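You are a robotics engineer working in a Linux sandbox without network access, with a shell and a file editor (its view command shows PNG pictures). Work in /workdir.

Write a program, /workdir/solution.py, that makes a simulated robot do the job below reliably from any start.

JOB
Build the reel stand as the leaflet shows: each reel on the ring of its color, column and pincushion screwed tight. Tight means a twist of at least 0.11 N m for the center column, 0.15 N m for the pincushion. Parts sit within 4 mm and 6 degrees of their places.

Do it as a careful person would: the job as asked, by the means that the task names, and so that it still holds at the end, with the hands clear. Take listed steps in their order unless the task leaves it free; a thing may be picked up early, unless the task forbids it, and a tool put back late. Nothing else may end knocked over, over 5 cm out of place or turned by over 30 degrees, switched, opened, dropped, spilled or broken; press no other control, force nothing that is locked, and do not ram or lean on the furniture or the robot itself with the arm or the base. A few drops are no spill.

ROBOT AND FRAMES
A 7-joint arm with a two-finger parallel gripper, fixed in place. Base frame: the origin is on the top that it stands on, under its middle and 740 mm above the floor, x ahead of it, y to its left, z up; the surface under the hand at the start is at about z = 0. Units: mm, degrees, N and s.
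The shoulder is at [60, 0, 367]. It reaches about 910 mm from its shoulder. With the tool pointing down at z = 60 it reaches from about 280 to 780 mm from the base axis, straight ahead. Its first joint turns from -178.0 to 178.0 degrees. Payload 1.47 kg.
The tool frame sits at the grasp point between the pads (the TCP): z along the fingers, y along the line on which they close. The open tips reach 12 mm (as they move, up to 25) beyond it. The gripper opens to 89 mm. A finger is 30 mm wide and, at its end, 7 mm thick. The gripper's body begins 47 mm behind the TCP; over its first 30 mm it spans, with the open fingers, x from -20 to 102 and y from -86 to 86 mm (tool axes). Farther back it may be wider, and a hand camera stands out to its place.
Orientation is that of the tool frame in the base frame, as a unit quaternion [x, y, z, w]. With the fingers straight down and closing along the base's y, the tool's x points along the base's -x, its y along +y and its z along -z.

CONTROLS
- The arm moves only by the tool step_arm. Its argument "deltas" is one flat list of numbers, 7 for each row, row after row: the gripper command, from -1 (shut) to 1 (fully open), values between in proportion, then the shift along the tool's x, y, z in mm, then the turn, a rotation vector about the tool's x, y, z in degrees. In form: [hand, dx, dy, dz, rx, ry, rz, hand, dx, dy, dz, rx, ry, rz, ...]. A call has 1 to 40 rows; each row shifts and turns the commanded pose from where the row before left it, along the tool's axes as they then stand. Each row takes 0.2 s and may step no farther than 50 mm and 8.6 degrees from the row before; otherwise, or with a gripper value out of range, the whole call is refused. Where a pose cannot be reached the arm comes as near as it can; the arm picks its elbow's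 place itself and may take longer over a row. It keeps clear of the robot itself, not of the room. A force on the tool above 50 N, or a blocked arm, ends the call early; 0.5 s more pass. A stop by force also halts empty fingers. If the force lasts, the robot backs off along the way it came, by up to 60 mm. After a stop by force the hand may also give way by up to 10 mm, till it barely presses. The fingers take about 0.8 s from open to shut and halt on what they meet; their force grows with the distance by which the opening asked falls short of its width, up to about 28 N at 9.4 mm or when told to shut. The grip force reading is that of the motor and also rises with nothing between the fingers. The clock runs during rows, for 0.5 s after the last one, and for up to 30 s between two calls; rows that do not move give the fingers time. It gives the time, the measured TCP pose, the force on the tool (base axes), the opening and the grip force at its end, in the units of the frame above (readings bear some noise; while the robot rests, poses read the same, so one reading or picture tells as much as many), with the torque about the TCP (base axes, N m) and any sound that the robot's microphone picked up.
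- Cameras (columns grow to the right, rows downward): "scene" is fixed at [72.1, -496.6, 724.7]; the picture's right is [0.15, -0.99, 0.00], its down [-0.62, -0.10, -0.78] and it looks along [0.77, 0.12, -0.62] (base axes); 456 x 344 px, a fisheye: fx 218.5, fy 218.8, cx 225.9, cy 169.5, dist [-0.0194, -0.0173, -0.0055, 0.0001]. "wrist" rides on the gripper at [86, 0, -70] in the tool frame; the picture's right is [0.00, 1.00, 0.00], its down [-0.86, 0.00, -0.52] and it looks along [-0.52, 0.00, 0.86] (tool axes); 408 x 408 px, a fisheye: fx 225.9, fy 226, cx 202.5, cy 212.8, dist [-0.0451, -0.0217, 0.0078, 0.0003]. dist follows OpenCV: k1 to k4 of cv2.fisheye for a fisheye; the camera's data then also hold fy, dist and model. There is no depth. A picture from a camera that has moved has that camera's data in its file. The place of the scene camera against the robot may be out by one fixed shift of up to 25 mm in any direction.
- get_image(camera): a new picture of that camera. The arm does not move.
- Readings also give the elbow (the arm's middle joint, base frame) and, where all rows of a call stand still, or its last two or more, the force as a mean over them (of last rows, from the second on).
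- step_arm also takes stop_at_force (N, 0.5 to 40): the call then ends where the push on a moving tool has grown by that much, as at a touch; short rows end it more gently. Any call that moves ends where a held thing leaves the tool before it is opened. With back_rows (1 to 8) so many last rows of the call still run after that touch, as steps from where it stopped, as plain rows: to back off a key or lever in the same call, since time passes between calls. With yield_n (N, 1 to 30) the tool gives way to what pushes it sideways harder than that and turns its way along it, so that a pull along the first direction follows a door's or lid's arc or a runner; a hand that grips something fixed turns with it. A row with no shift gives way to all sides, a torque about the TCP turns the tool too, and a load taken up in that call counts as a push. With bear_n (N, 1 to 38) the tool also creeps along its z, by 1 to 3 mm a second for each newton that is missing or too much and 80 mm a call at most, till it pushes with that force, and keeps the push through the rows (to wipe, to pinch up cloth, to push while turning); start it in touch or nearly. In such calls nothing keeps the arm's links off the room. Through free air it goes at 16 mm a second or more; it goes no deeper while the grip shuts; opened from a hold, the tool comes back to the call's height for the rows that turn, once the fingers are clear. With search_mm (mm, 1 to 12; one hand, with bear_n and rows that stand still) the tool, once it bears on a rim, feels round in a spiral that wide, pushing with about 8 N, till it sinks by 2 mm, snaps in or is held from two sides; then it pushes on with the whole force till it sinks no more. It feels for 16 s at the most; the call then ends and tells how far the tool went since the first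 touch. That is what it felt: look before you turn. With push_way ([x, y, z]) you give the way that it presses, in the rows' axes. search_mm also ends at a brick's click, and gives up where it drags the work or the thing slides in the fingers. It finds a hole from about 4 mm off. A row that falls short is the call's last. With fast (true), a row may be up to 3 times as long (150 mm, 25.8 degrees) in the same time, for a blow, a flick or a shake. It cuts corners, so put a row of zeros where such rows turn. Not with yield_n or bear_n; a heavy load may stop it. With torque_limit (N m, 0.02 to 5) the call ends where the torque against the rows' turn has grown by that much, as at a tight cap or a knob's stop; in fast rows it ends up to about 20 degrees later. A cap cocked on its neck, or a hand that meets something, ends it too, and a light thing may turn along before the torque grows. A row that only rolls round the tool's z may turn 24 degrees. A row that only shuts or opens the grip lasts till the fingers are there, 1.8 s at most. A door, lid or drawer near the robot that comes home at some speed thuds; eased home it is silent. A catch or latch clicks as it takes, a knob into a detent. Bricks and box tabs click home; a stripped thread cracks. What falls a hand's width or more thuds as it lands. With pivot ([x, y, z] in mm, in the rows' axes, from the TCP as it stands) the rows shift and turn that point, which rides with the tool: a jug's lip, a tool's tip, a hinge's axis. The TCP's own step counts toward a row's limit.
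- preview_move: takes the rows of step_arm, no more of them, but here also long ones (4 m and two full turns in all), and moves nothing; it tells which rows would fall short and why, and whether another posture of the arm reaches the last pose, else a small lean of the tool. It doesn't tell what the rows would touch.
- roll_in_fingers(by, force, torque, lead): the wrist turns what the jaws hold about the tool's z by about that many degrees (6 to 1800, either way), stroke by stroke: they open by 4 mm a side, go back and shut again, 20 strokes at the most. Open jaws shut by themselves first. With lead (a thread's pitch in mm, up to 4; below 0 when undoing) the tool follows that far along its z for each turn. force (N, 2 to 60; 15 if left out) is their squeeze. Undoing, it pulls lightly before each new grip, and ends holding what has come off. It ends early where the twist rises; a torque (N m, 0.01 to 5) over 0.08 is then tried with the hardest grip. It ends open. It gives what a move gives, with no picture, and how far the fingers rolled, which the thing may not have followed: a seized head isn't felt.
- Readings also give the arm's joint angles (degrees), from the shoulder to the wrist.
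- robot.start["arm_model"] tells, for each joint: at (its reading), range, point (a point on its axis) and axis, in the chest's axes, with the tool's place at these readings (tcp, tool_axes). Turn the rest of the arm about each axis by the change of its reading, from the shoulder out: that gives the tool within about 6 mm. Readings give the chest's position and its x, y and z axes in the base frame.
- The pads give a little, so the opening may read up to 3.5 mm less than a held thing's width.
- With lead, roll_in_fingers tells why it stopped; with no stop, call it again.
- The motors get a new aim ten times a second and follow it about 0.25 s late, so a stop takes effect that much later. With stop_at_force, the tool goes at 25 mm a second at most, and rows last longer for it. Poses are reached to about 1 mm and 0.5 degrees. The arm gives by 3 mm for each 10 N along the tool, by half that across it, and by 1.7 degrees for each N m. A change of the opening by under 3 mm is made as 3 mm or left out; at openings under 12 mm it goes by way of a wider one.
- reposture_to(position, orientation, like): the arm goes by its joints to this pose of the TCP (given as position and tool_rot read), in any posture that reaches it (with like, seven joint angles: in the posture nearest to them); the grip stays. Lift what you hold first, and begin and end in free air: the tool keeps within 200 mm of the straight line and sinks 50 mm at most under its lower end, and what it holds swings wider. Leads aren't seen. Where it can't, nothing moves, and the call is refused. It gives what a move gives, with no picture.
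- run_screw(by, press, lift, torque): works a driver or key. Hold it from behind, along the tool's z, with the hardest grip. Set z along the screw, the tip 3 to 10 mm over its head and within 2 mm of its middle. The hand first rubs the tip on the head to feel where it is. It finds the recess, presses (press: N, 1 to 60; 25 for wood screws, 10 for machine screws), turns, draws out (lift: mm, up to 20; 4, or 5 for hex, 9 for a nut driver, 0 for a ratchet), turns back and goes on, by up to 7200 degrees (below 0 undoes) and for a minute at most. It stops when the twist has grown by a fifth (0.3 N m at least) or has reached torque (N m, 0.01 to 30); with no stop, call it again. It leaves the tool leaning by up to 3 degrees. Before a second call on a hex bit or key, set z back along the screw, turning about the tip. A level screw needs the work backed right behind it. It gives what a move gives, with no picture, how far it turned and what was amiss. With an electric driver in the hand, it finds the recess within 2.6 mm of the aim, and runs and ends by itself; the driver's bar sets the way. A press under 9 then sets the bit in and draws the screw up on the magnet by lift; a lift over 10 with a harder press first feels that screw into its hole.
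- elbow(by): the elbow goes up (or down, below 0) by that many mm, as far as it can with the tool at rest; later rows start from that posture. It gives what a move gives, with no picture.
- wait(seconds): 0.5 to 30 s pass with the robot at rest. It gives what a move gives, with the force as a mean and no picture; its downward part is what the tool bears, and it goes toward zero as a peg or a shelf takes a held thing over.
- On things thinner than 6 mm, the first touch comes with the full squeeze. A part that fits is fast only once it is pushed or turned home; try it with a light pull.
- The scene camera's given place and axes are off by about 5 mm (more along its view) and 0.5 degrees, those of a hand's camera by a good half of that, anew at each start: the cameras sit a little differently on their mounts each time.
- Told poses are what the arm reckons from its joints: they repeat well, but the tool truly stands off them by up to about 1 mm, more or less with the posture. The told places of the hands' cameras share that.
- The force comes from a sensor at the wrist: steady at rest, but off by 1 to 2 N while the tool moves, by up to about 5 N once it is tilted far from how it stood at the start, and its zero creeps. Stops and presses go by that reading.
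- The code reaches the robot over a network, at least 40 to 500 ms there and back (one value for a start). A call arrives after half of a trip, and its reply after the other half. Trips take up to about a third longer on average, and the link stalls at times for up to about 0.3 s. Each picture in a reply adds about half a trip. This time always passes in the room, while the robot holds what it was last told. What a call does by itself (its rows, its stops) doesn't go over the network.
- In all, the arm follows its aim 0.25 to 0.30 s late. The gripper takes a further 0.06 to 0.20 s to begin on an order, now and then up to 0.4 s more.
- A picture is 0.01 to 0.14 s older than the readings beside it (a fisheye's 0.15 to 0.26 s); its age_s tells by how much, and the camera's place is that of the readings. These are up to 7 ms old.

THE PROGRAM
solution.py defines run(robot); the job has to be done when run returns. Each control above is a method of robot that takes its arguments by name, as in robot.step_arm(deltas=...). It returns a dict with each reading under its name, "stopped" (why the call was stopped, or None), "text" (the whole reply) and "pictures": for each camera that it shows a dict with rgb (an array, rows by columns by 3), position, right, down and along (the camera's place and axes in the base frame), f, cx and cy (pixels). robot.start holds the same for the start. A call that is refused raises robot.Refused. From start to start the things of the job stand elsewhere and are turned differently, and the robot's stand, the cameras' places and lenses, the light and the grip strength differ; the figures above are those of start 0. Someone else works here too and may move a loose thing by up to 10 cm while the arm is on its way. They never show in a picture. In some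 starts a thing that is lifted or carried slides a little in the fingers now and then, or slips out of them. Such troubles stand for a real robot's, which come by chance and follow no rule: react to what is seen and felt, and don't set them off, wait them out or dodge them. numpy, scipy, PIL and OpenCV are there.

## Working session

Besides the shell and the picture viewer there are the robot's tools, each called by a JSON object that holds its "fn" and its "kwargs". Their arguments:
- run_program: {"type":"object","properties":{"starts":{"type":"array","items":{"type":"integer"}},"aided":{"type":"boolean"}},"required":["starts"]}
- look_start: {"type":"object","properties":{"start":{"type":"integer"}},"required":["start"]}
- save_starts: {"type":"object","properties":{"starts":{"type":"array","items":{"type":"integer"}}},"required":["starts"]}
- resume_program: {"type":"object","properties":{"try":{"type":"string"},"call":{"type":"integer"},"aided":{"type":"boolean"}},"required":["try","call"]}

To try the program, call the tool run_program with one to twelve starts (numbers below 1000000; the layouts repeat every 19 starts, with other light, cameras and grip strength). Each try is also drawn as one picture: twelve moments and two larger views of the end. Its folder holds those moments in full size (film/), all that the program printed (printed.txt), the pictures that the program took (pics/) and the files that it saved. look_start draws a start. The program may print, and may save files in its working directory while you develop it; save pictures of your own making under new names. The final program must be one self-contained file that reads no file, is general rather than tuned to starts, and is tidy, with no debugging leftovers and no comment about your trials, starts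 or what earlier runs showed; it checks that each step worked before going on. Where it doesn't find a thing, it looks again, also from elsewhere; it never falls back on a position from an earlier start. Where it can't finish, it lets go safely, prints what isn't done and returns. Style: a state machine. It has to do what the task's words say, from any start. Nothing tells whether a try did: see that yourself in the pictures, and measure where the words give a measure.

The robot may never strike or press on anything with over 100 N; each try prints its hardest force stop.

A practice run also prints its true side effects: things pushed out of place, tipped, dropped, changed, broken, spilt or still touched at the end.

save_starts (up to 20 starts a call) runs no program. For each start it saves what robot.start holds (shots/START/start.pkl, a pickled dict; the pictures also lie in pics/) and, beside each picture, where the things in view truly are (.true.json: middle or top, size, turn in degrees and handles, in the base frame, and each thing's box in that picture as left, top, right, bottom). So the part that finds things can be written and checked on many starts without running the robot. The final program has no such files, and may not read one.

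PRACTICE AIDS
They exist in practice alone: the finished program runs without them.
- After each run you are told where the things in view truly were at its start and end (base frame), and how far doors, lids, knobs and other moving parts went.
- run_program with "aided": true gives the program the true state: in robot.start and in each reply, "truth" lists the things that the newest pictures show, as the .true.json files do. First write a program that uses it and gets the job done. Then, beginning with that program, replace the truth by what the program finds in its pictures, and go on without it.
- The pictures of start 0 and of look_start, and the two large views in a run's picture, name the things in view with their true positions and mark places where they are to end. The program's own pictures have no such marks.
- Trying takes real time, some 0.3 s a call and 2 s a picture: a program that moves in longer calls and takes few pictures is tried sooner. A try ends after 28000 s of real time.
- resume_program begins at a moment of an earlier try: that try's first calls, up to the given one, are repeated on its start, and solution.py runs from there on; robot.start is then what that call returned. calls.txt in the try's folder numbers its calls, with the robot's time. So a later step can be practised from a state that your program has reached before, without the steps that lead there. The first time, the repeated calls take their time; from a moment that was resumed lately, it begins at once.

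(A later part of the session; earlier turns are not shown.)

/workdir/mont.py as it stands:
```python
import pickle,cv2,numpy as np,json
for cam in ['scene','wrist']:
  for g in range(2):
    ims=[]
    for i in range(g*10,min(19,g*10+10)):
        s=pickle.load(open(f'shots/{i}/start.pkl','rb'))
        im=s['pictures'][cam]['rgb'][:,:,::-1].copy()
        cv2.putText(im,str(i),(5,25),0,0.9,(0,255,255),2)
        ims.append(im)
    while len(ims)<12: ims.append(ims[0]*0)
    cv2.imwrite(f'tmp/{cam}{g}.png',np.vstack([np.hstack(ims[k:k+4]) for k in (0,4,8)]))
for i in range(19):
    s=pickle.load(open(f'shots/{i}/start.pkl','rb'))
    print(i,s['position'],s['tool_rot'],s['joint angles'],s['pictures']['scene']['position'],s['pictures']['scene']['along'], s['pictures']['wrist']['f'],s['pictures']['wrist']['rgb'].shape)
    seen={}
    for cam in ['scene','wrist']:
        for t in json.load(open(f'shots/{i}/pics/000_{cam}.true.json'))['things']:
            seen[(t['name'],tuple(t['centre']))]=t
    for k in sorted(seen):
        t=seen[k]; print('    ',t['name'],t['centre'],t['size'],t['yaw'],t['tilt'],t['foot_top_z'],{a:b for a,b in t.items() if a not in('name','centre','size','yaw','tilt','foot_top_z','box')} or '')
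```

View /workdir/tmp/scene0.png

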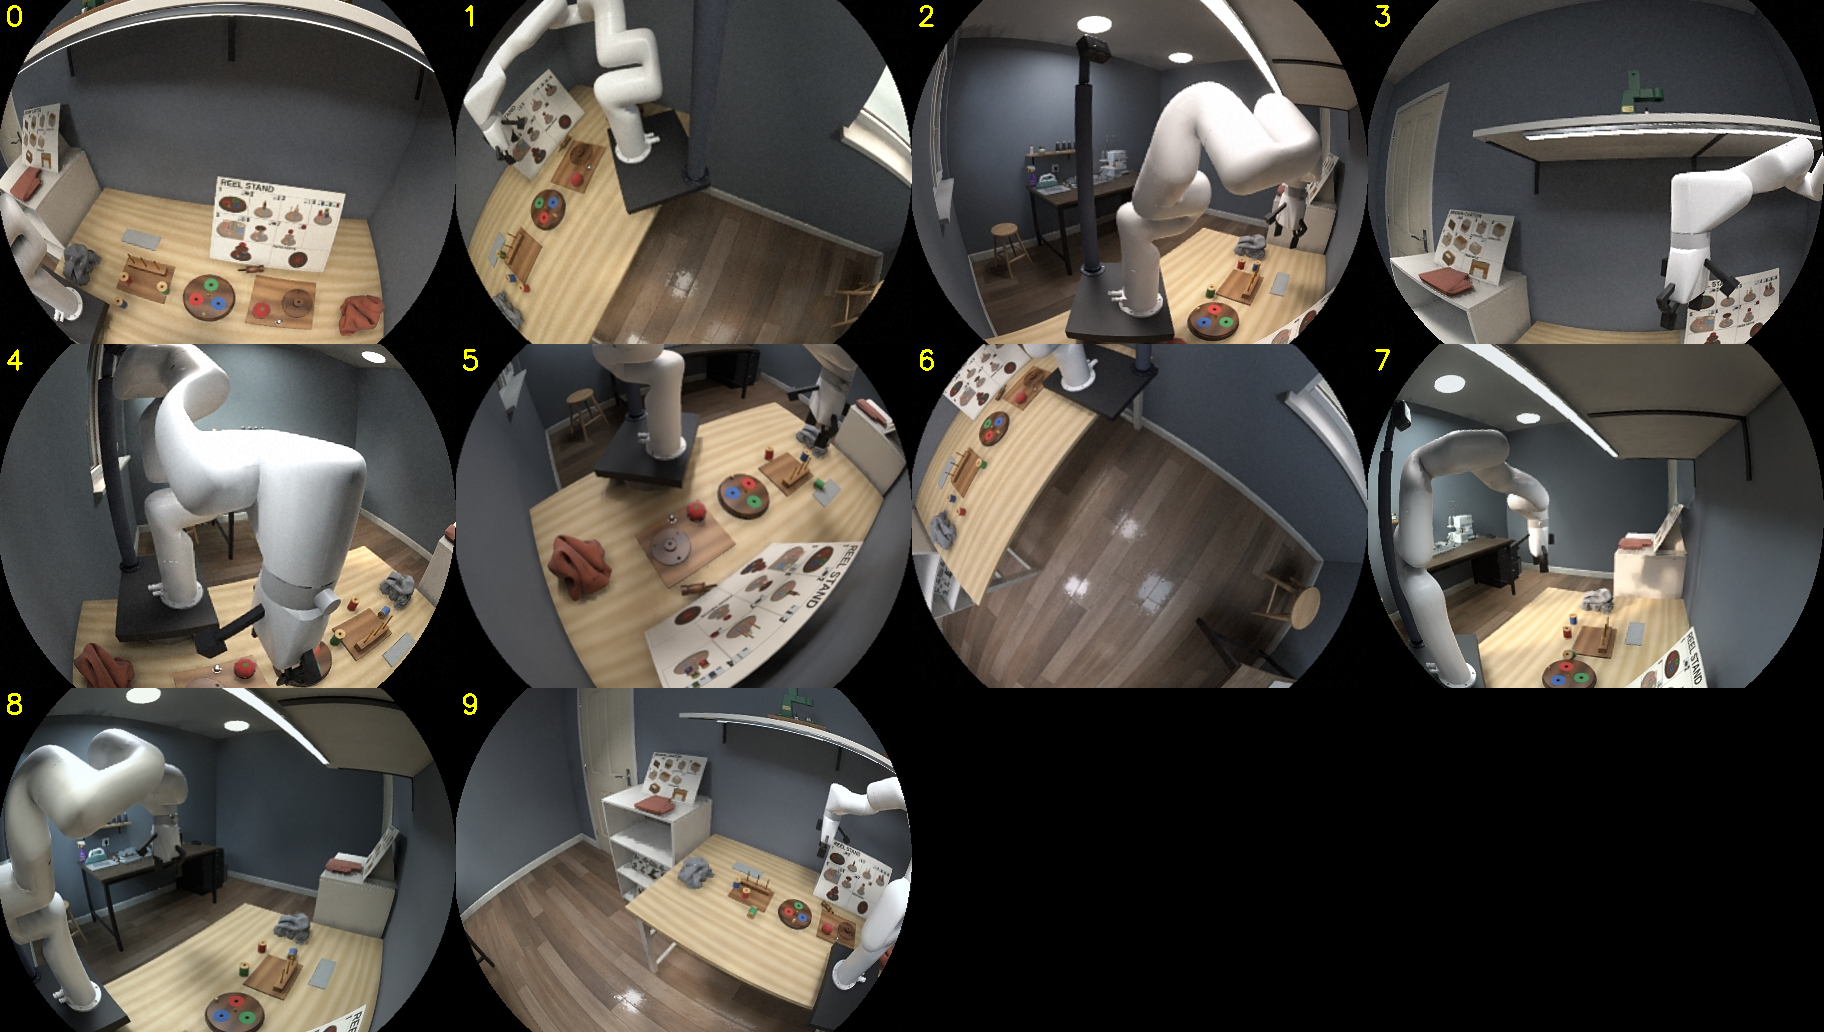

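View /workdir/tmp/wrist0.png

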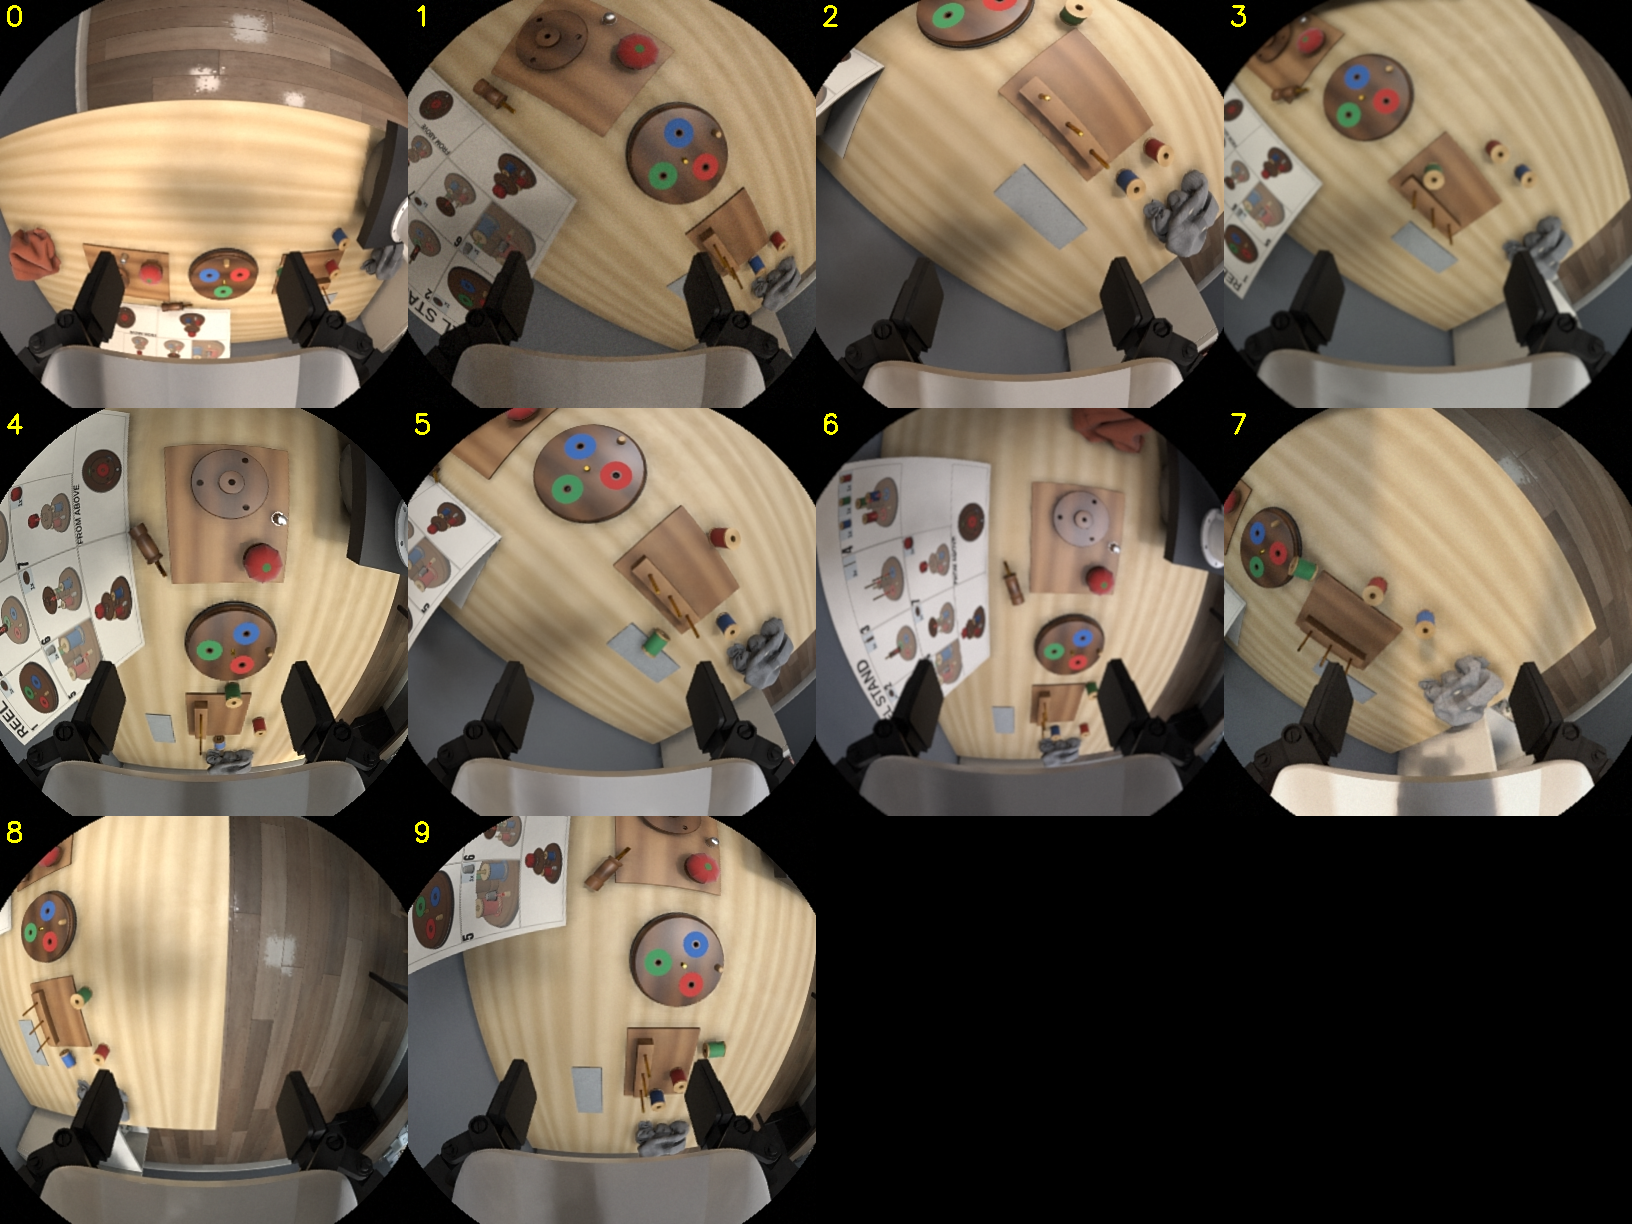

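```bash
cd /workdir; sed -i "s/print('    ',t\['name'\],t\['centre'\],t\['size'\],t\['yaw'\],t\['tilt'\],t\['foot_top_z'\]/print('    ',t['name'],t['centre'],t.get('size'),t.get('yaw'),t.get('tilt'),t.get('foot_top_z')/" mont.py; python3 mont.py > tmp/all.txt; sed -e 's/\.0\b//g' tmp/all.txt | tail -n +26
```

```text
2 [533.5, 29.9, 252.1] [0.001, 1, 0, 0.001] [-72.4, 41.9, 87.6, 119.6, -46.5, 66.9, -143.1] [  51.  -471.9  577.5] [ 0.0367  0.9838 -0.1757] 225.9 (408, 408, 3)
     brass rod [453, 57, 52] [6, 6, 87] 45 0 [8, 95] 
     brass rod [488, 92, 52] [6, 6, 87] 45 0 [8, 95] 
     brass rod [523, 127, 52] [6, 6, 87] 45 0 [8, 95] 
     center column [241, -294, 13] [27, 26, 90] 126 90 [0, 27] 
     cotton reel [317, 103, 23] [35, 33, 46] 135 0 [0, 46] 
     cotton reel [513, 246, 23] [35, 33, 46] 37 0 [0, 46] 
     cotton reel [572, 203, 23] [35, 33, 46] 173 0 [0, 46] 
     grey cardigan [639, 363, 28] None None None None {'corners': [[539, 369, 6], [624, 258, 3], [710, 338, 8], [605, 451, 36]], 'top_z': 92, 'own_corners': [[697, 410, 3], [633, 258, 3], [600, 326, 5], [600, 405, 2]], 'lies_open': 0.16, 'neck': [699, 342, 2]}
     pincushion [150, -129, 31] [56, 56, 45] 48 0 [8, 53] 
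     reel board [460, 120, 16] [190, 150, 32] -135 0 [0, 32] 
     small neck band [635, 69, 2] None None None None {'corners': [[672, 152, 1], [554, 37, 1], [603, -11, 2], [719, 105, 1]], 'top_z': 3, 'own_corners': [[554, 37, 1], [600, -10, 1], [603, -11, 2], [555, 35, 3]], 'lies_open': 0.56}
     stand foot [290, -35, 21] [172, 172, 41] -135 0 [0, 41] 
     thimble [86, -159, 19] [20, 19, 22] 48 0 [8, 31] 
     top plate [105, -245, 26] [108, 106, 18] -132 0 [17, 35] 
3 [441.3, 140.4, 343.8] [0, 1, 0.001, 0] [95.7, -34.2, -63.3, 125.8, -31.5, 73.7, -133.3] [243.5 484.3 586.4] [ 0.8253 -0.5487  0.1335] 225.9 (408, 408, 3)
     brass rod [540, 121, 52] [6, 6, 87] 41 0 [8, 95] 
     brass rod [578, 154, 52] [6, 6, 87] 41 0 [8, 95] 
     brass rod [615, 187, 52] [6, 6, 87] 41 0 [8, 95] 
     center column [321, -119, 21] [27, 26, 90] 174 90 [8, 34] 
     cotton reel [460, 271, 23] [35, 33, 46] 23 0 [0, 46] 
     cotton reel [506, 337, 23] [35, 33, 46] 56 0 [0, 46] 
     cotton reel [508, 155, 31] [35, 33, 46] -27 0 [8, 54] 
     pincushion [223, -67, 31] [56, 56, 45] 45 0 [8, 53] 
     reel board [551, 184, 16] [190, 150, 32] -139 0 [0, 32] 
     small neck band [705, 139, 2] None None None None {'corners': [[743, 222, 1], [625, 108, 1], [673, 60, 2], [790, 176, 1]], 'top_z': 3, 'own_corners': [[625, 108, 1], [671, 61, 1], [673, 60, 2], [626, 106, 3]], 'lies_open': 0.56}
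     stand foot [361, 35, 21] [172, 172, 41] -135 0 [0, 41] 
     thimble [158, -94, 19] [20, 19, 22] 45 0 [8, 31] 
     top plate [173, -180, 26] [108, 106, 18] -135 0 [17, 35] 
4 [167.4, -332.1, 266.8] [0, 1, 0.001, 0] [-76.5, -18.9, 4.3, 146.5, 1.7, 52.5, 106.5] [  57.4 -475.2  570.4] [ 0.2585  0.8672 -0.4255] 225.9 (408, 408, 3)
     brass rod [518, -337, 52] [6, 6, 87] -1 0 [8, 95] 
     brass rod [568, -337, 52] [6, 6, 87] -1 0 [8, 95] 
     brass rod [618, -338, 52] [6, 6, 87] -1 0 [8, 95] 
     center column [158, -410, 13] [27, 26, 90] -63 90 [-5, 31] 
     cotton reel [456, -268, 23] [35, 33, 46] -23 0 [0, 46] 
     cotton reel [601, -181, 23] [35, 33, 46] 60 0 [0, 46] 
     cotton reel [693, -283, 17] [35, 33, 46] 98 90 [-7, 40] 
     orange shorts [-195, -225, 42] None None None None {'corners': [[-129, -158, 5], [-255, -158, 24], [-260, -296, 2], [-142, -299, 17]], 'top_z': 136, 'own_corners': [[-167, -177, 1], [-251, -211, 1], [-219, -263, 4], [-170, -262, 1]], 'lies_open': 0.19, 'neck': [-175, -299, 2]}
     pincushion [170, -248, 31] [56, 56, 45] 2 0 [8, 53] 
     stand foot [330, -280, 21] [172, 172, 41] 180 0 [0, 41] 
     stand leaflet [125, -539, 133] [420, 193, 265] -180 0 [0, 265] 
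     thimble [104, -223, 19] [20, 19, 22] 2 0 [8, 31] 
     top parts board [101, -295, 9] [220, 180, 17] -178 0 [0, 17] 
     top plate [56, -296, 26] [108, 106, 18] -178 0 [17, 35] 
5 [461, -39.9, 282.9] [0, 1, 0, 0.001] [75.6, -38.6, -72, 132.3, -40, 67.4, -153.9] [ 216.8 -485.   558.5] [-0.1109  0.5273 -0.8424] 225.9 (408, 408, 3)
     brass rod [488, 21, 52] [6, 6, 87] 45 0 [8, 95] 
     brass rod [523, 56, 52] [6, 6, 87] 45 0 [8, 95] 
     brass rod [559, 92, 52] [6, 6, 87] 45 0 [8, 95] 
     center column [231, -381, 13] [27, 26, 90] -70 90 [0, 27] 
     cotton reel [418, 141, 27] [35, 33, 46] 162 15 [-1, 55] 
     cotton reel [585, 188, 23] [35, 33, 46] 85 0 [0, 46] 
     cotton reel [625, 46, 19] [35, 33, 46] -127 85 [-7, 44] 
     pincushion [187, -173, 31] [56, 56, 45] 45 0 [8, 53] 
     reel board [495, 85, 16] [190, 150, 32] -135 0 [0, 32] 
     small neck band [671, 33, 2] None None None None {'corners': [[708, 116, 1], [590, 2, 1], [639, -47, 2], [755, 70, 1]], 'top_z': 3, 'own_corners': [[590, 2, 1], [636, -46, 1], [639, -47, 2], [591, -1, 3]], 'lies_open': 0.56}
     stand foot [325, -71, 21] [172, 172, 41] -135 0 [0, 41] 
     top plate [138, -286, 26] [108, 106, 18] -135 0 [17, 35] 
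6 [148.5, -399.5, 348.7] [0, 1, 0, 0] [-82.8, -12.3, 4.9, 126.4, 1.2, 65.9, 101.5] [397.5 498.3 714.2] [-0.087  -0.0599 -0.9944] 225.9 (408, 408, 3)
     brass rod [660, -330, 52] [6, 6, 87] 0 0 [8, 95] 
     center column [221, -413, 13] [27, 26, 90] -74 90 [0, 26] 
     cotton reel [527, -196, 23] [35, 33, 46] 165 0 [0, 46] 
     cotton reel [748, -276, 23] [35, 33, 46] -179 0 [0, 46] 
     cotton reel [748, -171, 23] [35, 33, 46] 149 0 [0, 46] 
     pincushion [207, -243, 31] [56, 56, 45] -1 0 [8, 53] 
     stand foot [380, -280, 21] [172, 172, 41] 180 0 [0, 41] 
     stand leaflet [194, -556, 133] [420, 193, 265] 177 0 [0, 265] 
     thimble [142, -216, 19] [20, 19, 22] -1 0 [8, 31] 
     top parts board [137, -287, 9] [220, 180, 17] 179 0 [0, 17] 
     top plate [92, -287, 26] [108, 106, 18] 179 0 [17, 35] 
7 [432.4, 313.7, 297.8] [0, 1, 0, 0] [31.6, 4.9, 8.7, 116.1, -0.9, 59, -139.2] [ 234.4 -475.5  579.7] [ 0.5028  0.8589 -0.0973] 225.9 (408, 408, 3)
     brass rod [572, 82, 52] [6, 6, 87] 49 0 [8, 95] 
     brass rod [605, 120, 52] [6, 6, 87] 49 0 [8, 95] 
     brass rod [638, 157, 52] [6, 6, 87] 49 0 [8, 95] 
     cotton reel [444, 94, 27] [35, 33, 46] -108 54 [-4, 58] 
     cotton reel [492, 226, 23] [35, 33, 46] 15 0 [0, 46] 
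     cotton reel [557, 309, 23] [35, 33, 46] 83 0 [0, 46] 
     grey cardigan [745, 399, 28] None None None None {'corners': [[645, 404, 6], [731, 293, 3], [816, 373, 8], [711, 487, 36]], 'top_z': 92, 'own_corners': [[803, 445, 3], [739, 293, 3], [706, 361, 5], [706, 440, 2]], 'lies_open': 0.16, 'neck': [805, 377, 2]}
     pincushion [258, -103, 31] [56, 56, 45] 45 0 [8, 53] 
     reel board [575, 146, 16] [190, 150, 32] -131 0 [0, 32] 
     stand foot [396, 0, 21] [172, 172, 41] -135 0 [0, 41] 
     thimble [193, -129, 19] [20, 19, 22] 45 0 [8, 31] 
     top plate [209, -216, 26] [108, 106, 18] -135 0 [17, 35] 
8 [475.8, 61.7, 352.7] [0, 1, -0.001, 0] [90.2, -35.9, -67.2, 121.7, -33.8, 76.6, -143.6] [  72.  -483.4  575.1] [ 0.7701  0.5824 -0.2603] 225.9 (408, 408, 3)
     brass rod [554, -337, 52] [6, 6, 87] 2 0 [8, 95] 
     brass rod [604, -335, 52] [6, 6, 87] 2 0 [8, 95] 
     brass rod [654, -333, 52] [6, 6, 87] 2 0 [8, 95] 
     center column [194, -341, 21] [27, 26, 90] -98 90 [8, 34] 
     cotton reel [552, -197, 23] [35, 33, 46] 149 0 [0, 46] 
     cotton reel [704, -184, 23] [35, 33, 46] 28 0 [0, 46] 
     cotton reel [732, -305, 17] [35, 33, 46] 103 90 [-5, 38] 
     pincushion [208, -257, 31] [56, 56, 45] 2 0 [8, 53] 
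     thimble [142, -233, 19] [20, 19, 22] 2 0 [8, 31] 
     top plate [95, -306, 26] [108, 106, 18] -178 0 [17, 35] 
9 [328.2, -397.4, 295.7] [0, 1, 0, 0] [-54.1, 3.7, -1.9, 117.9, 0.1, 58.4, 123.9] [413.7 481.3 725.8] [ 0.4795 -0.6539 -0.5852] 225.9 (408, 408, 3)
     brass rod [510, -330, 52] [6, 6, 87] 0 0 [8, 95] 
     brass rod [560, -330, 52] [6, 6, 87] 0 0 [8, 95] 
     brass rod [610, -330, 52] [6, 6, 87] 0 0 [8, 95] 
     center column [173, -398, 19] [27, 26, 90] -131 82 [0, 39] 
     cotton reel [512, -174, 17] [35, 33, 46] 4 90 [-5, 38] 
     cotton reel [581, -247, 31] [35, 33, 46] 173 0 [8, 54] 
     cotton reel [646, -287, 31] [35, 33, 46] 20 0 [8, 54] 
     pincushion [160, -255, 31] [56, 56, 45] 0 0 [8, 53] 
     reel board [560, -290, 16] [190, 150, 32] -180 0 [0, 32] 
     small neck band [647, -450, 2] None None None None {'corners': [[733, -418, 1], [568, -415, 1], [568, -484, 2], [733, -484, 1]], 'top_z': 3, 'own_corners': [[568, -415, 1], [567, -481, 1], [568, -484, 2], [568, -418, 3]], 'lies_open': 0.56}
     stand foot [330, -280, 21] [172, 172, 41] 180 0 [0, 41] 
     stand leaflet [58, -559, 133] [420, 193, 265] 178 0 [0, 265] 
     thimble [95, -228, 19] [20, 19, 22] 0 0 [8, 31] 
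     top parts board [90, -300, 9] [220, 180, 17] 180 0 [0, 17] 
     top plate [45, -300, 26] [108, 106, 18] 180 0 [17, 35] 
10 [477.4, 63.4, 331] [0, 1, 0, 0] [91.4, -35.6, -70, 124, -34.9, 73.2, -143.1] [ 231.4 -495.4  556.7] [ 0.3992  0.1613 -0.9026] 225.9 (408, 408, 3)
     brass rod [560, -330, 52] [6, 6, 87] 0 0 [8, 95] 
     brass rod [610, -330, 52] [6, 6, 87] 0 0 [8, 95] 
     brass rod [660, -330, 52] [6, 6, 87] 0 0 [8, 95] 
     center column [250, -405, 13] [27, 26, 90] -44 90 [-5, 31] 
     cotton reel [491, -398, 17] [35, 33, 46] 101 90 [0, 33] 
     cotton reel [627, -263, 31] [35, 33, 46] 111 0 [8, 54] 
     cotton reel [747, -308, 23] [35, 33, 46] 13 0 [0, 46] 
     pincushion [214, -245, 31] [56, 56, 45] -3 0 [8, 53] 
     thimble [151, -215, 19] [20, 19, 22] -3 0 [8, 31] 
     top plate [97, -284, 26] [108, 106, 18] 177 0 [17, 35] 
11 [436.6, -153.5, 333.4] [0, 1, 0, 0] [-59.3, -14.9, 34.4, 128.6, 9.3, 64, 150.1] [238.7 487.5 565. ] [ 0.6554 -0.4371 -0.6159] 225.9 (408, 408, 3)
     brass rod [523, 127, 52] [6, 6, 87] 45 0 [8, 95] 
     brass rod [559, 162, 52] [6, 6, 87] 45 0 [8, 95] 
     brass rod [594, 198, 52] [6, 6, 87] 45 0 [8, 95] 
     center column [215, -265, 21] [27, 26, 90] 172 90 [6, 36] 
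     cotton reel [469, 266, 26] [35, 33, 46] 178 15 [-2, 55] 
     cotton reel [511, 185, 31] [35, 33, 46] 62 0 [8, 54] 
     cotton reel [681, 168, 19] [35, 33, 46] -108 84 [-5, 43] 
     pincushion [214, -54, 31] [56, 56, 45] 53 0 [8, 53] 
     stand foot [361, 35, 21] [172, 172, 41] -135 0 [0, 41] 
     stand leaflet [364, -331, 133] [420, 193, 265] -137 0 [0, 265] 
     thimble [153, -89, 19] [20, 19, 22] 53 0 [8, 31] 
     top parts board [207, -137, 9] [220, 180, 17] -127 0 [0, 17] 
     top plate [180, -173, 26] [108, 106, 18] -127 0 [17, 35] 
12 [514.6, -142.8, 248.7] [-0.001, 1, 0, 0] [-123.3, -62.5, 84.4, 117.3, 63, 82.2, 119.9] [ 222.9 -475.1  568.9] [ 0.1028  0.8721 -0.4785] 225.9 (408, 408, 3)
     brass rod [460, -330, 52] [6, 6, 87] 0 0 [8, 95] 
     brass rod [510, -330, 52] [6, 6, 87] 0 0 [8, 95] 
     brass rod [560, -330, 52] [6, 6, 87] 0 0 [8, 95] 
     center column [249, -407, 13] [27, 26, 90] -89 90 [0, 26] 
     cotton reel [436, -186, 17] [35, 33, 46] -171 90 [0, 33] 
     cotton reel [504, -276, 31] [35, 33, 46] -132 0 [8, 54] 
     cotton reel [511, -172, 23] [35, 33, 46] 178 0 [0, 46] 
     grey cardigan [809, -245, 28] None None None None {'corners': [[742, -170, 6], [724, -309, 3], [841, -313, 8], [847, -159, 36]], 'top_z': 92, 'own_corners': [[883, -253, 3], [730, -315, 3], [754, -244, 5], [811, -188, 2]], 'lies_open': 0.16, 'neck': [836, -303, 2]}
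     pincushion [115, -265, 31] [56, 56, 45] -1 0 [8, 53] 
     reel board [510, -290, 16] [190, 150, 32] -180 0 [0, 32] 
     small neck band [597, -450, 2] None None None None {'corners': [[683, -418, 1], [518, -415, 1], [518, -484, 2], [683, -484, 1]], 'top_z': 3, 'own_corners': [[518, -415, 1], [517, -481, 1], [518, -484, 2], [518, -418, 3]], 'lies_open': 0.56}
     stand foot [280, -280, 21] [172, 172, 41] 180 0 [0, 41] 
     thimble [50, -237, 19] [20, 19, 22] -1 0 [8, 31] 
     top plate [-1, -308, 26] [108, 106, 18] 179 0 [17, 35] 
13 [352.6, -276.5, 328.2] [0, 1, 0, 0] [-50, -12.8, 6.2, 130.2, 1.5, 62.5, 135.3] [420.8 486.1 728.7] [ 0.7284 -0.4853 -0.4837] 225.9 (408, 408, 3)
     brass rod [560, -330, 52] [6, 6, 87] 0 0 [8, 95] 
     brass rod [610, -330, 52] [6, 6, 87] 0 0 [8, 95] 
     brass rod [660, -330, 52] [6, 6, 87] 0 0 [8, 95] 
     center column [209, -357, 21] [27, 26, 90] 176 79 [0, 43] 
     cotton reel [486, -224, 17] [35, 33, 46] 90 90 [-7, 40] 
     cotton reel [651, -189, 23] [35, 33, 46] 113 0 [0, 46] 
     cotton reel [725, -255, 23] [35, 33, 46] 148 0 [0, 46] 
     pincushion [208, -221, 31] [56, 56, 45] 8 0 [8, 53] 
     reel board [610, -290, 16] [190, 150, 32] 180 0 [0, 32] 
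     stand foot [380, -280, 21] [172, 172, 41] -180 0 [0, 41] 
     stand leaflet [122, -523, 133] [420, 193, 265] -177 0 [0, 265] 
     thimble [140, -203, 19] [20, 19, 22] 8 0 [8, 31] 
     top parts board [145, -275, 9] [220, 180, 17] -172 0 [0, 17] 
     top plate [101, -282, 26] [108, 106, 18] -172 0 [17, 35] 
14 [276.8, 242, 276.1] [0, 1, 0, 0] [40.9, -25.3, 7, 149.9, 3.6, 55.3, -134.9] [239.6 503.1 562. ] [ 0.6857  0.1077 -0.7198] 225.9 (408, 408, 3)
     brass rod [280, 410, 52] [6, 6, 87] 90 0 [8, 95] 
     brass rod [280, 460, 52] [6, 6, 87] 90 0 [8, 95] 
     brass rod [280, 510, 52] [6, 6, 87] 90 0 [8, 95] 
     center column [373, -11, 13] [27, 26, 90] 144 90 [-5, 31] 
     cotton reel [174, 466, 31] [35, 33, 46] -152 0 [8, 54] 
     cotton reel [215, 584, 17] [35, 33, 46] -173 90 [-7, 40] 
     cotton reel [241, 390, 31] [35, 33, 46] -136 0 [8, 54] 
     pincushion [357, 86, 28] [56, 56, 45] 11 40 [-12, 68] 
     reel board [240, 460, 16] [190, 150, 32] -90 0 [0, 32] 
     small neck band [400, 548, 2] None None None None {'corners': [[368, 633, 1], [365, 468, 1], [434, 469, 2], [434, 633, 1]], 'top_z': 3, 'own_corners': [[365, 468, 1], [431, 468, 1], [434, 469, 2], [367, 468, 3]], 'lies_open': 0.56}
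     stand foot [230, 230, 21] [172, 172, 41] -90 0 [0, 41] 
     stand leaflet [505, -8, 133] [420, 193, 265] -94 0 [0, 265] 
     thimble [178, -5, 19] [20, 19, 22] 90 0 [8, 31] 
     top parts board [250, -10, 9] [220, 180, 17] -90 0 [0, 17] 
     top plate [250, -55, 26] [108, 106, 18] -90 0 [17, 35] 
15 [393.1, 122.6, 354.2] [-0.002, 1, -0.001, 0.001] [73.9, -34.5, -44.3, 134.1, -24.5, 73.6, -137.7] [ 70.3 507.9 564. ] [ 0.7106  0.2791 -0.6459] 225.9 (408, 408, 3)
     brass rod [330, 460, 52] [6, 6, 87] 90 0 [8, 95] 
     brass rod [330, 510, 52] [6, 6, 87] 90 0 [8, 95] 
     brass rod [330, 560, 52] [6, 6, 87] 90 0 [8, 95] 
     center column [307, 180, 15] [27, 26, 90] -68 99 [-9, 39] 
     cotton reel [182, 650, 23] [35, 33, 46] 127 0 [0, 46] 
     cotton reel [196, 491, 27] [35, 33, 46] 125 16 [-2, 55] 
     cotton reel [345, 380, 17] [35, 33, 46] 18 90 [0, 33] 
     pincushion [250, 113, 31] [56, 56, 45] 87 0 [8, 53] 
     stand foot [280, 280, 21] [172, 172, 41] -90 0 [0, 41] 
     stand leaflet [539, 42, 133] [420, 193, 265] -83 0 [0, 265] 
     thimble [219, 50, 19] [20, 19, 22] 87 0 [8, 31] 
     top parts board [291, 41, 9] [220, 180, 17] -93 0 [0, 17] 
     top plate [288, -4, 26] [108, 106, 18] -93 0 [17, 35] 
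16 [371.4, 291.2, 267.7] [-0.001, 1, 0, 0] [36.7, -4.1, 6.3, 131.8, 0.6, 52.2, -137.4] [ 63.7 642.  718.8] [ 0.4795 -0.2805 -0.8315] 225.9 (408, 408, 3)
     brass rod [330, 460, 52] [6, 6, 87] 90 0 [8, 95] 
     brass rod [330, 510, 52] [6, 6, 87] 90 0 [8, 95] 
     brass rod [330, 560, 52] [6, 6, 87] 90 0 [8, 95] 
     center column [377, -7, 21] [27, 26, 90] -148 90 [6, 36] 
     cotton reel [210, 386, 17] [35, 33, 46] 172 90 [0, 33] 
     cotton reel [232, 499, 31] [35, 33, 46] 123 0 [8, 54] 
     cotton reel [257, 640, 23] [35, 33, 46] 167 0 [0, 46] 
     pincushion [245, 111, 31] [56, 56, 45] 92 0 [8, 53] 
     reel board [290, 510, 16] [190, 150, 32] -90 0 [0, 32] 
     small neck band [450, 598, 2] None None None None {'corners': [[418, 683, 1], [415, 518, 1], [484, 519, 2], [484, 683, 1]], 'top_z': 3, 'own_corners': [[415, 518, 1], [481, 518, 1], [484, 519, 2], [417, 518, 3]], 'lies_open': 0.56}
     stand foot [280, 280, 21] [172, 172, 41] -90 0 [0, 41] 
     stand leaflet [567, 49, 133] [420, 193, 265] -91 0 [0, 265] 
     thimble [219, 45, 19] [20, 19, 22] 92 0 [8, 31] 
     top parts board [292, 42, 9] [220, 180, 17] -88 0 [0, 17] 
     top plate [293, -3, 26] [108, 106, 18] -88 0 [17, 35] 
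17 [399.5, 158.9, 273.8] [0, 1, 0, 0] [72.4, -20.5, -45.2, 140.7, -17.6, 55.3, -140.7] [221.1 621.8 586.4] [ 0.0385 -0.99    0.1357] 225.9 (408, 408, 3)
     brass rod [557, 82, 52] [6, 6, 87] 36 0 [8, 95] 
     brass rod [597, 111, 52] [6, 6, 87] 36 0 [8, 95] 
     brass rod [637, 141, 52] [6, 6, 87] 36 0 [8, 95] 
     center column [294, -239, 21] [27, 26, 90] 30 90 [8, 34] 
     cotton reel [530, 266, 23] [35, 33, 46] 151 0 [0, 46] 
     cotton reel [541, 191, 31] [35, 33, 46] 71 0 [8, 54] 
     cotton reel [691, 173, 27] [35, 33, 46] 65 16 [-2, 56] 
     pincushion [264, -103, 31] [56, 56, 45] 35 0 [8, 53] 
     reel board [573, 143, 16] [190, 150, 32] -144 0 [0, 32] 
     small neck band [741, 104, 2] None None None None {'corners': [[778, 187, 1], [660, 73, 1], [709, 24, 2], [825, 140, 1]], 'top_z': 3, 'own_corners': [[660, 73, 1], [706, 25, 1], [709, 24, 2], [661, 70, 3]], 'lies_open': 0.56}
     stand foot [396, 0, 21] [172, 172, 41] -135 0 [0, 41] 
     thimble [196, -119, 19] [20, 19, 22] 35 0 [8, 31] 
     top plate [196, -206, 26] [108, 106, 18] -145 0 [17, 35] 
18 [500.7, -185.4, 278.7] [0, 1, 0, 0] [-11.7, 4.7, -11.3, 119.8, 1.1, 55.6, 156.3] [ 221.1 -475.8  567.4] [ 0.0376  0.8483 -0.5282] 225.9 (408, 408, 3)
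     brass rod [579, -342, 52] [6, 6, 87] 6 0 [8, 95] 
     brass rod [629, -337, 52] [6, 6, 87] 6 0 [8, 95] 
     brass rod [678, -332, 52] [6, 6, 87] 6 0 [8, 95] 
     center column [183, -367, 21] [27, 26, 90] 4 90 [8, 34] 
     cotton reel [511, -336, 23] [35, 33, 46] -88 0 [0, 46] 
     cotton reel [621, -226, 31] [35, 33, 46] -75 0 [8, 54] 
     cotton reel [708, -278, 31] [35, 33, 46] -140 0 [8, 54] 
     pincushion [206, -263, 31] [56, 56, 45] 4 0 [8, 53] 
     reel board [625, -297, 16] [190, 150, 32] -174 0 [0, 32] 
     small neck band [697, -450, 2] None None None None {'corners': [[783, -418, 1], [618, -415, 1], [618, -484, 2], [783, -484, 1]], 'top_z': 3, 'own_corners': [[618, -415, 1], [617, -481, 1], [618, -484, 2], [618, -418, 3]], 'lies_open': 0.56}
     stand foot [380, -280, 21] [172, 172, 41] 180 0 [0, 41] 
     thimble [139, -240, 19] [20, 19, 22] 4 0 [8, 31] 
     top plate [94, -315, 26] [108, 106, 18] -176 0 [17, 35] 
```

View /workdir/tmp/wrist1.png

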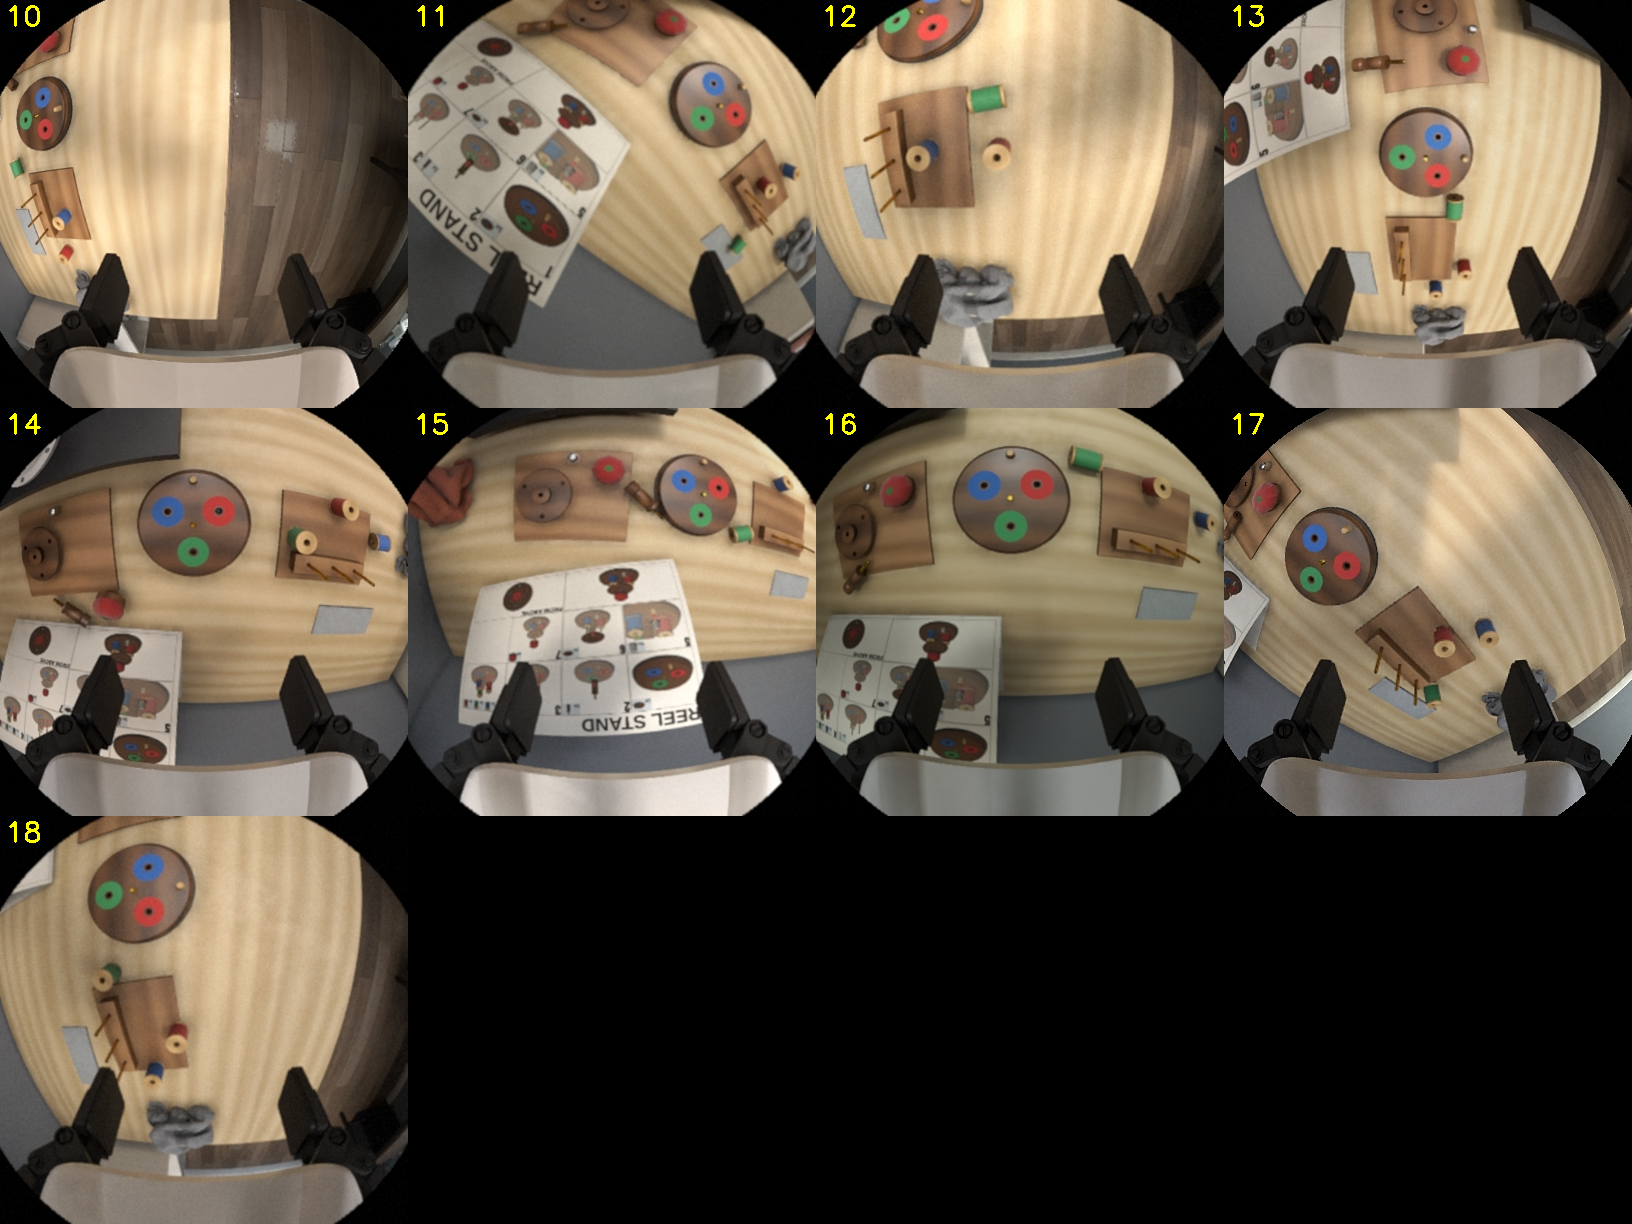

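```bash
cd /workdir; mkdir -p dev; cat > dev/lib0.py <<'E'
import numpy as np, cv2, pickle
from scipy.spatial.transform import Rotation as Rot

def unit(v):
    v=np.asarray(v,float); return v/np.linalg.norm(v)
def rot(axis,deg): return Rot.from_rotvec(unit(axis)*np.radians(deg)).as_matrix()
DOWN=np.diag([-1.,1,-1])
def down(yaw): return rot([0,0,1],yaw)@DOWN
CAMP=np.array([86,0,-70.]); CAMZ=unit([-0.515,0,0.857])
class Arm:
    def __init__(s,robot):
        s.r=robot; s.take(robot.start); s.g=1.0; s.log=[]
    def take(s,o):
        s.o=o; s.p=np.array(o['position'],float); s.R=Rot.from_quat(o['tool_rot']).as_matrix(); return o
    def rows(s,p,R,step=45,turn=8,p0=None,R0=None):
        p0=s.p if p0 is None else p0; R0=s.R if R0 is None else R0
        rv=Rot.from_matrix(R0.T@R).as_rotvec()
        n=int(max(1,np.ceil(np.linalg.norm(p-p0)/step),np.ceil(np.degrees(np.linalg.norm(rv))/turn)))
        out=[]
        for i in range(n):
            Ri=R0@Rot.from_rotvec(rv*i/n).as_matrix()
            out.append([s.g,*(Ri.T@(p-p0)/n),*np.degrees(rv/n)])
        return out
    def run(s,rows,**k):
        for i in range(0,len(rows),40):
            o=s.take(s.r.step_arm(deltas=[float(x) for r in rows[i:i+40] for x in r],**k))
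            if o['stopped']: print('STOP',o['stopped']); break
        return o
    def go(s,p,R=None,step=45,turn=8,**k):
        p=np.array(p,float); R=s.R if R is None else R
        o=s.run(s.rows(p,R,step,turn),**k)
        print('go',np.round(p,1),'->',o['position'],'ang err',round(np.degrees(Rot.from_matrix(s.R.T@R).magnitude()),2),o['joint angles'],o['contact_force'],o['t'],list(o.get('pictures',{})))
        return o
    def cam(s,c,R):
        return s.go(np.array(c)-R@CAMP,R)
    def snap(s,name):
        o=s.r.get_image(camera='wrist'); pic=o['pictures']['wrist']
        cv2.imwrite(name+'.png',pic['rgb'][:,:,::-1])
        pickle.dump(dict(pic=pic,p=s.p,R=s.R,truth=o.get('truth')),open(name+'.pkl','wb'))
        return o
E
cat dev/lib0.py > solution.py; cat >> solution.py <<'E'
def run(robot):
    a=Arm(robot)
    print([m for m in dir(robot) if not m.startswith('_')])
    print(robot.start.get('truth'))
    R=rot([0,1,0],-12)@DOWN
    k=0
    for y in (190,50,-90):
      for c in ([400,y,345],[345,y,255]):
        a.cam(c,R)
        print(a.o['text'])
        o=a.snap(f'leaf{k}');k+=1
    print(o['text'],o.keys())
    a.go([300,50,250],DOWN)
    for k,t in enumerate([(280,280,20),(377,-7,20),(293,-3,30),(245,111,40),(219,45,30),(232,499,50),(330,510,50)]):
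        a.go([t[0],t[1],200],DOWN)
        a.go([t[0]+30,t[1],t[2]+90],DOWN)
        o=a.snap(f'obj{k}')
        a.go([t[0],t[1],200],DOWN)
E
```

```text
(no output)
```

{"fn": "run_program", "kwargs": {"starts": [16], "aided": true}}

```text
start 16: the program ran to its end; ended at 57 s after 41 calls; force stops 0; side effects: none; picture: runs/003_start16/film.png
truly, at the start (base frame, mm): brass rod middle [330.0, 560.0, 52.0], turned 90.0 degrees; cotton reel middle [232.0, 499.0, 31.0], turned 123.0 degrees; brass rod middle [330.0, 510.0, 52.0], turned 90.0 degrees; cotton reel middle [210.0, 386.0, 17.0], turned 172.0 degrees; brass rod middle [330.0, 460.0, 52.0], turned 90.0 degrees; cotton reel middle [257.0, 640.0, 23.0], turned 167.0 degrees; top plate middle [293.0, -3.0, 26.0], turned -88.0 degrees; thimble middle [219.0, 45.0, 19.0], turned 92.0 degrees; center column middle [377.0, -7.0, 21.0], turned -148.0 degrees; pincushion middle [245.0, 111.0, 31.0], turned 92.0 degrees; stand foot middle [280.0, 280.0, 21.0], turned -90.0 degrees; reel board middle [290.0, 510.0, 16.0], turned -90.0 degrees; stand leaflet middle [567.0, 49.0, 133.0], turned -91.0 degrees; top parts board middle [292.0, 42.0, 9.0], turned -88.0 degrees; small neck band middle [450.0, 598.0, 2.0], its own corners [[415.0, 518.0, 1.0], [481.0, 518.0, 1.0], [484.0, 519.0, 2.0], [417.0, 518.0, 3.0]], 56% lying open
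truly, at the end (base frame, mm): brass rod middle [330.0, 560.0, 52.0], turned 90.0 degrees; cotton reel middle [232.0, 499.0, 31.0], turned 123.0 degrees; brass rod middle [330.0, 510.0, 52.0], turned 90.0 degrees; cotton reel middle [210.0, 386.0, 17.0], turned 172.0 degrees; brass rod middle [330.0, 460.0, 52.0], turned 90.0 degrees; cotton reel middle [257.0, 640.0, 23.0], turned 167.0 degrees; top plate middle [293.0, -3.0, 26.0], turned -88.0 degrees; thimble middle [219.0, 45.0, 19.0], turned 92.0 degrees; center column middle [377.0, -7.0, 21.0], turned -148.0 degrees; pincushion middle [245.0, 111.0, 31.0], turned 92.0 degrees; reel board middle [290.0, 510.0, 16.0], turned -90.0 degrees; stand foot middle [280.0, 280.0, 21.0], turned -90.0 degrees; small neck band middle [450.0, 598.0, 2.0], its own corners [[415.0, 518.0, 1.0], [481.0, 518.0, 1.0], [484.0, 519.0, 2.0], [417.0, 518.0, 3.0]], 56% lying open; grey cardigan middle [244.0, 809.0, 28.0], its own corners (two of the hem, then the upper outer ends) [[253.0, 883.0, 3.0], [315.0, 730.0, 3.0], [243.0, 754.0, 5.0], [188.0, 811.0, 2.0]], the middle of its top edge [302.0, 836.0, 2.0], 16% lying open; top parts board middle [292.0, 42.0, 9.0], turned -88.0 degrees
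.2] 20.7 []
go [280. 280. 200.] -> [280.3, 280.9, 200.2] ang err 0.26 [80.6, -10.6, -29.3, 150.3, -8.2, 39.0, -121.9] [0.0, 0.0, 0.0] 23.7 []
go [377.  -7. 200.] -> [377.1, -6.0, 200.1] ang err 0.28 [51.3, -27.8, -55.2, 156.0, -32.6, 45.7, -156.5] [-0.1, 0.3, 0.1] 26.8 []
go [407.  -7. 110.] -> [407.1, -7.3, 109.9] ang err 0.43 [114.1, -13.4, -121.0, 152.9, -29.9, 23.1, -159.4] [0.3, -0.1, 0.3] 28.6 []
go [377.  -7. 200.] -> [376.6, -7.0, 199.8] ang err 0.49 [52.6, -29.4, -57.0, 156.2, -34.7, 46.1, -155.5] [0.0, -0.1, 0.3] 30.8 []
go [293.  -3. 200.] -> [292.6, -2.7, 200.5] ang err 0.41 [37.0, -49.7, -44.7, 170.4, -40.1, 57.0, -150.6] [0.3, 0.1, -0.1] 32.1 []
go [323.  -3. 120.] -> [322.2, -2.8, 120.1] ang err 0.53 [53.4, -17.9, -65.2, 168.2, -40.4, 25.5, -153.3] [0.8, 0.2, 0.2] 33.6 []
go [293.  -3. 200.] -> [293.1, -2.8, 200.1] ang err 0.36 [36.8, -50.0, -45.0, 170.6, -40.4, 56.8, -151.2] [0.2, 0.1, 0.4] 35.5 []
go [245. 111. 200.] -> [245.5, 109.8, 200.0] ang err 0.11 [53.8, -49.3, -29.9, 174.6, -27.8, 54.0, -129.6] [0.1, 0.1, 0.2] 38.0 []
go [275. 111. 130.] -> [274.6, 111.4, 129.7] ang err 0.5 [57.9, -20.7, -40.6, 173.3, -30.9, 26.2, -132.3] [-0.2, 0.1, 0.4] 39.5 []
go [245. 111. 200.] -> [245.0, 110.2, 200.1] ang err 0.49 [53.8, -49.9, -29.7, 174.9, -28.1, 54.0, -129.2] [0.3, 0.2, 0.2] 41.4 []
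go [219.  45. 200.] -> [223.4, 55.3, 200.0] ang err 0.23 [40.3, -69.5, -31.7, 181.2, -32.0, 68.4, -139.2] [-0.1, 0.6, 0.3] 42.6 []
go [249.  45. 120.] -> [247.7, 44.0, 120.4] ang err 0.62 [55.1, -43.9, -68.4, 178.8, -66.8, 44.9, -126.4] [0.2, 0.2, 0.2] 44.0 []
go [219.  45. 200.] -> [225.3, 45.1, 183.3] ang err 0.34 [50.7, -80.0, -54.1, 181.0, -54.2, 79.3, -128.7] [0.2, 0.4, 0.2] 46.2 []
go [232. 499. 200.] -> [231.7, 441.3, 197.2] ang err 0.32 [175.4, -64.3, -90.7, 120.3, -67.7, 77.0, -66.9] [0.1, 0.1, 0.1] 50.3 []
go [262. 499. 140.] -> [231.8, 441.3, 197.1] ang err 0.32 [175.4, -64.3, -90.7, 120.3, -67.7, 77.0, -66.9] [0.2, 0.0, -0.1] 51.4 []
go [232. 499. 200.] -> [231.8, 441.3, 197.1] ang err 0.32 [175.4, -64.3, -90.7, 120.3, -67.7, 77.0, -66.9] [0.3, 0.1, -0.1] 53.1 []
go [330. 510. 200.] -> [234.4, 442.1, 197.1] ang err 0.32 [175.4, -66.1, -90.0, 119.8, -68.9, 78.6, -66.8] [0.0, 0.1, 0.2] 54.2 []
go [360. 510. 140.] -> [238.2, 444.1, 195.9] ang err 0.84 [175.3, -67.2, -89.7, 119.5, -70.2, 79.1, -66.2] [0.1, 0.3, 0.1] 55.3 []
go [330. 510. 200.] -> [241.4, 444.8, 196.2] ang err 0.84 [175.4, -67.2, -89.9, 119.2, -70.2, 79.1, -66.6] [0.0, 0.2, 0.1] 57.0 []
```

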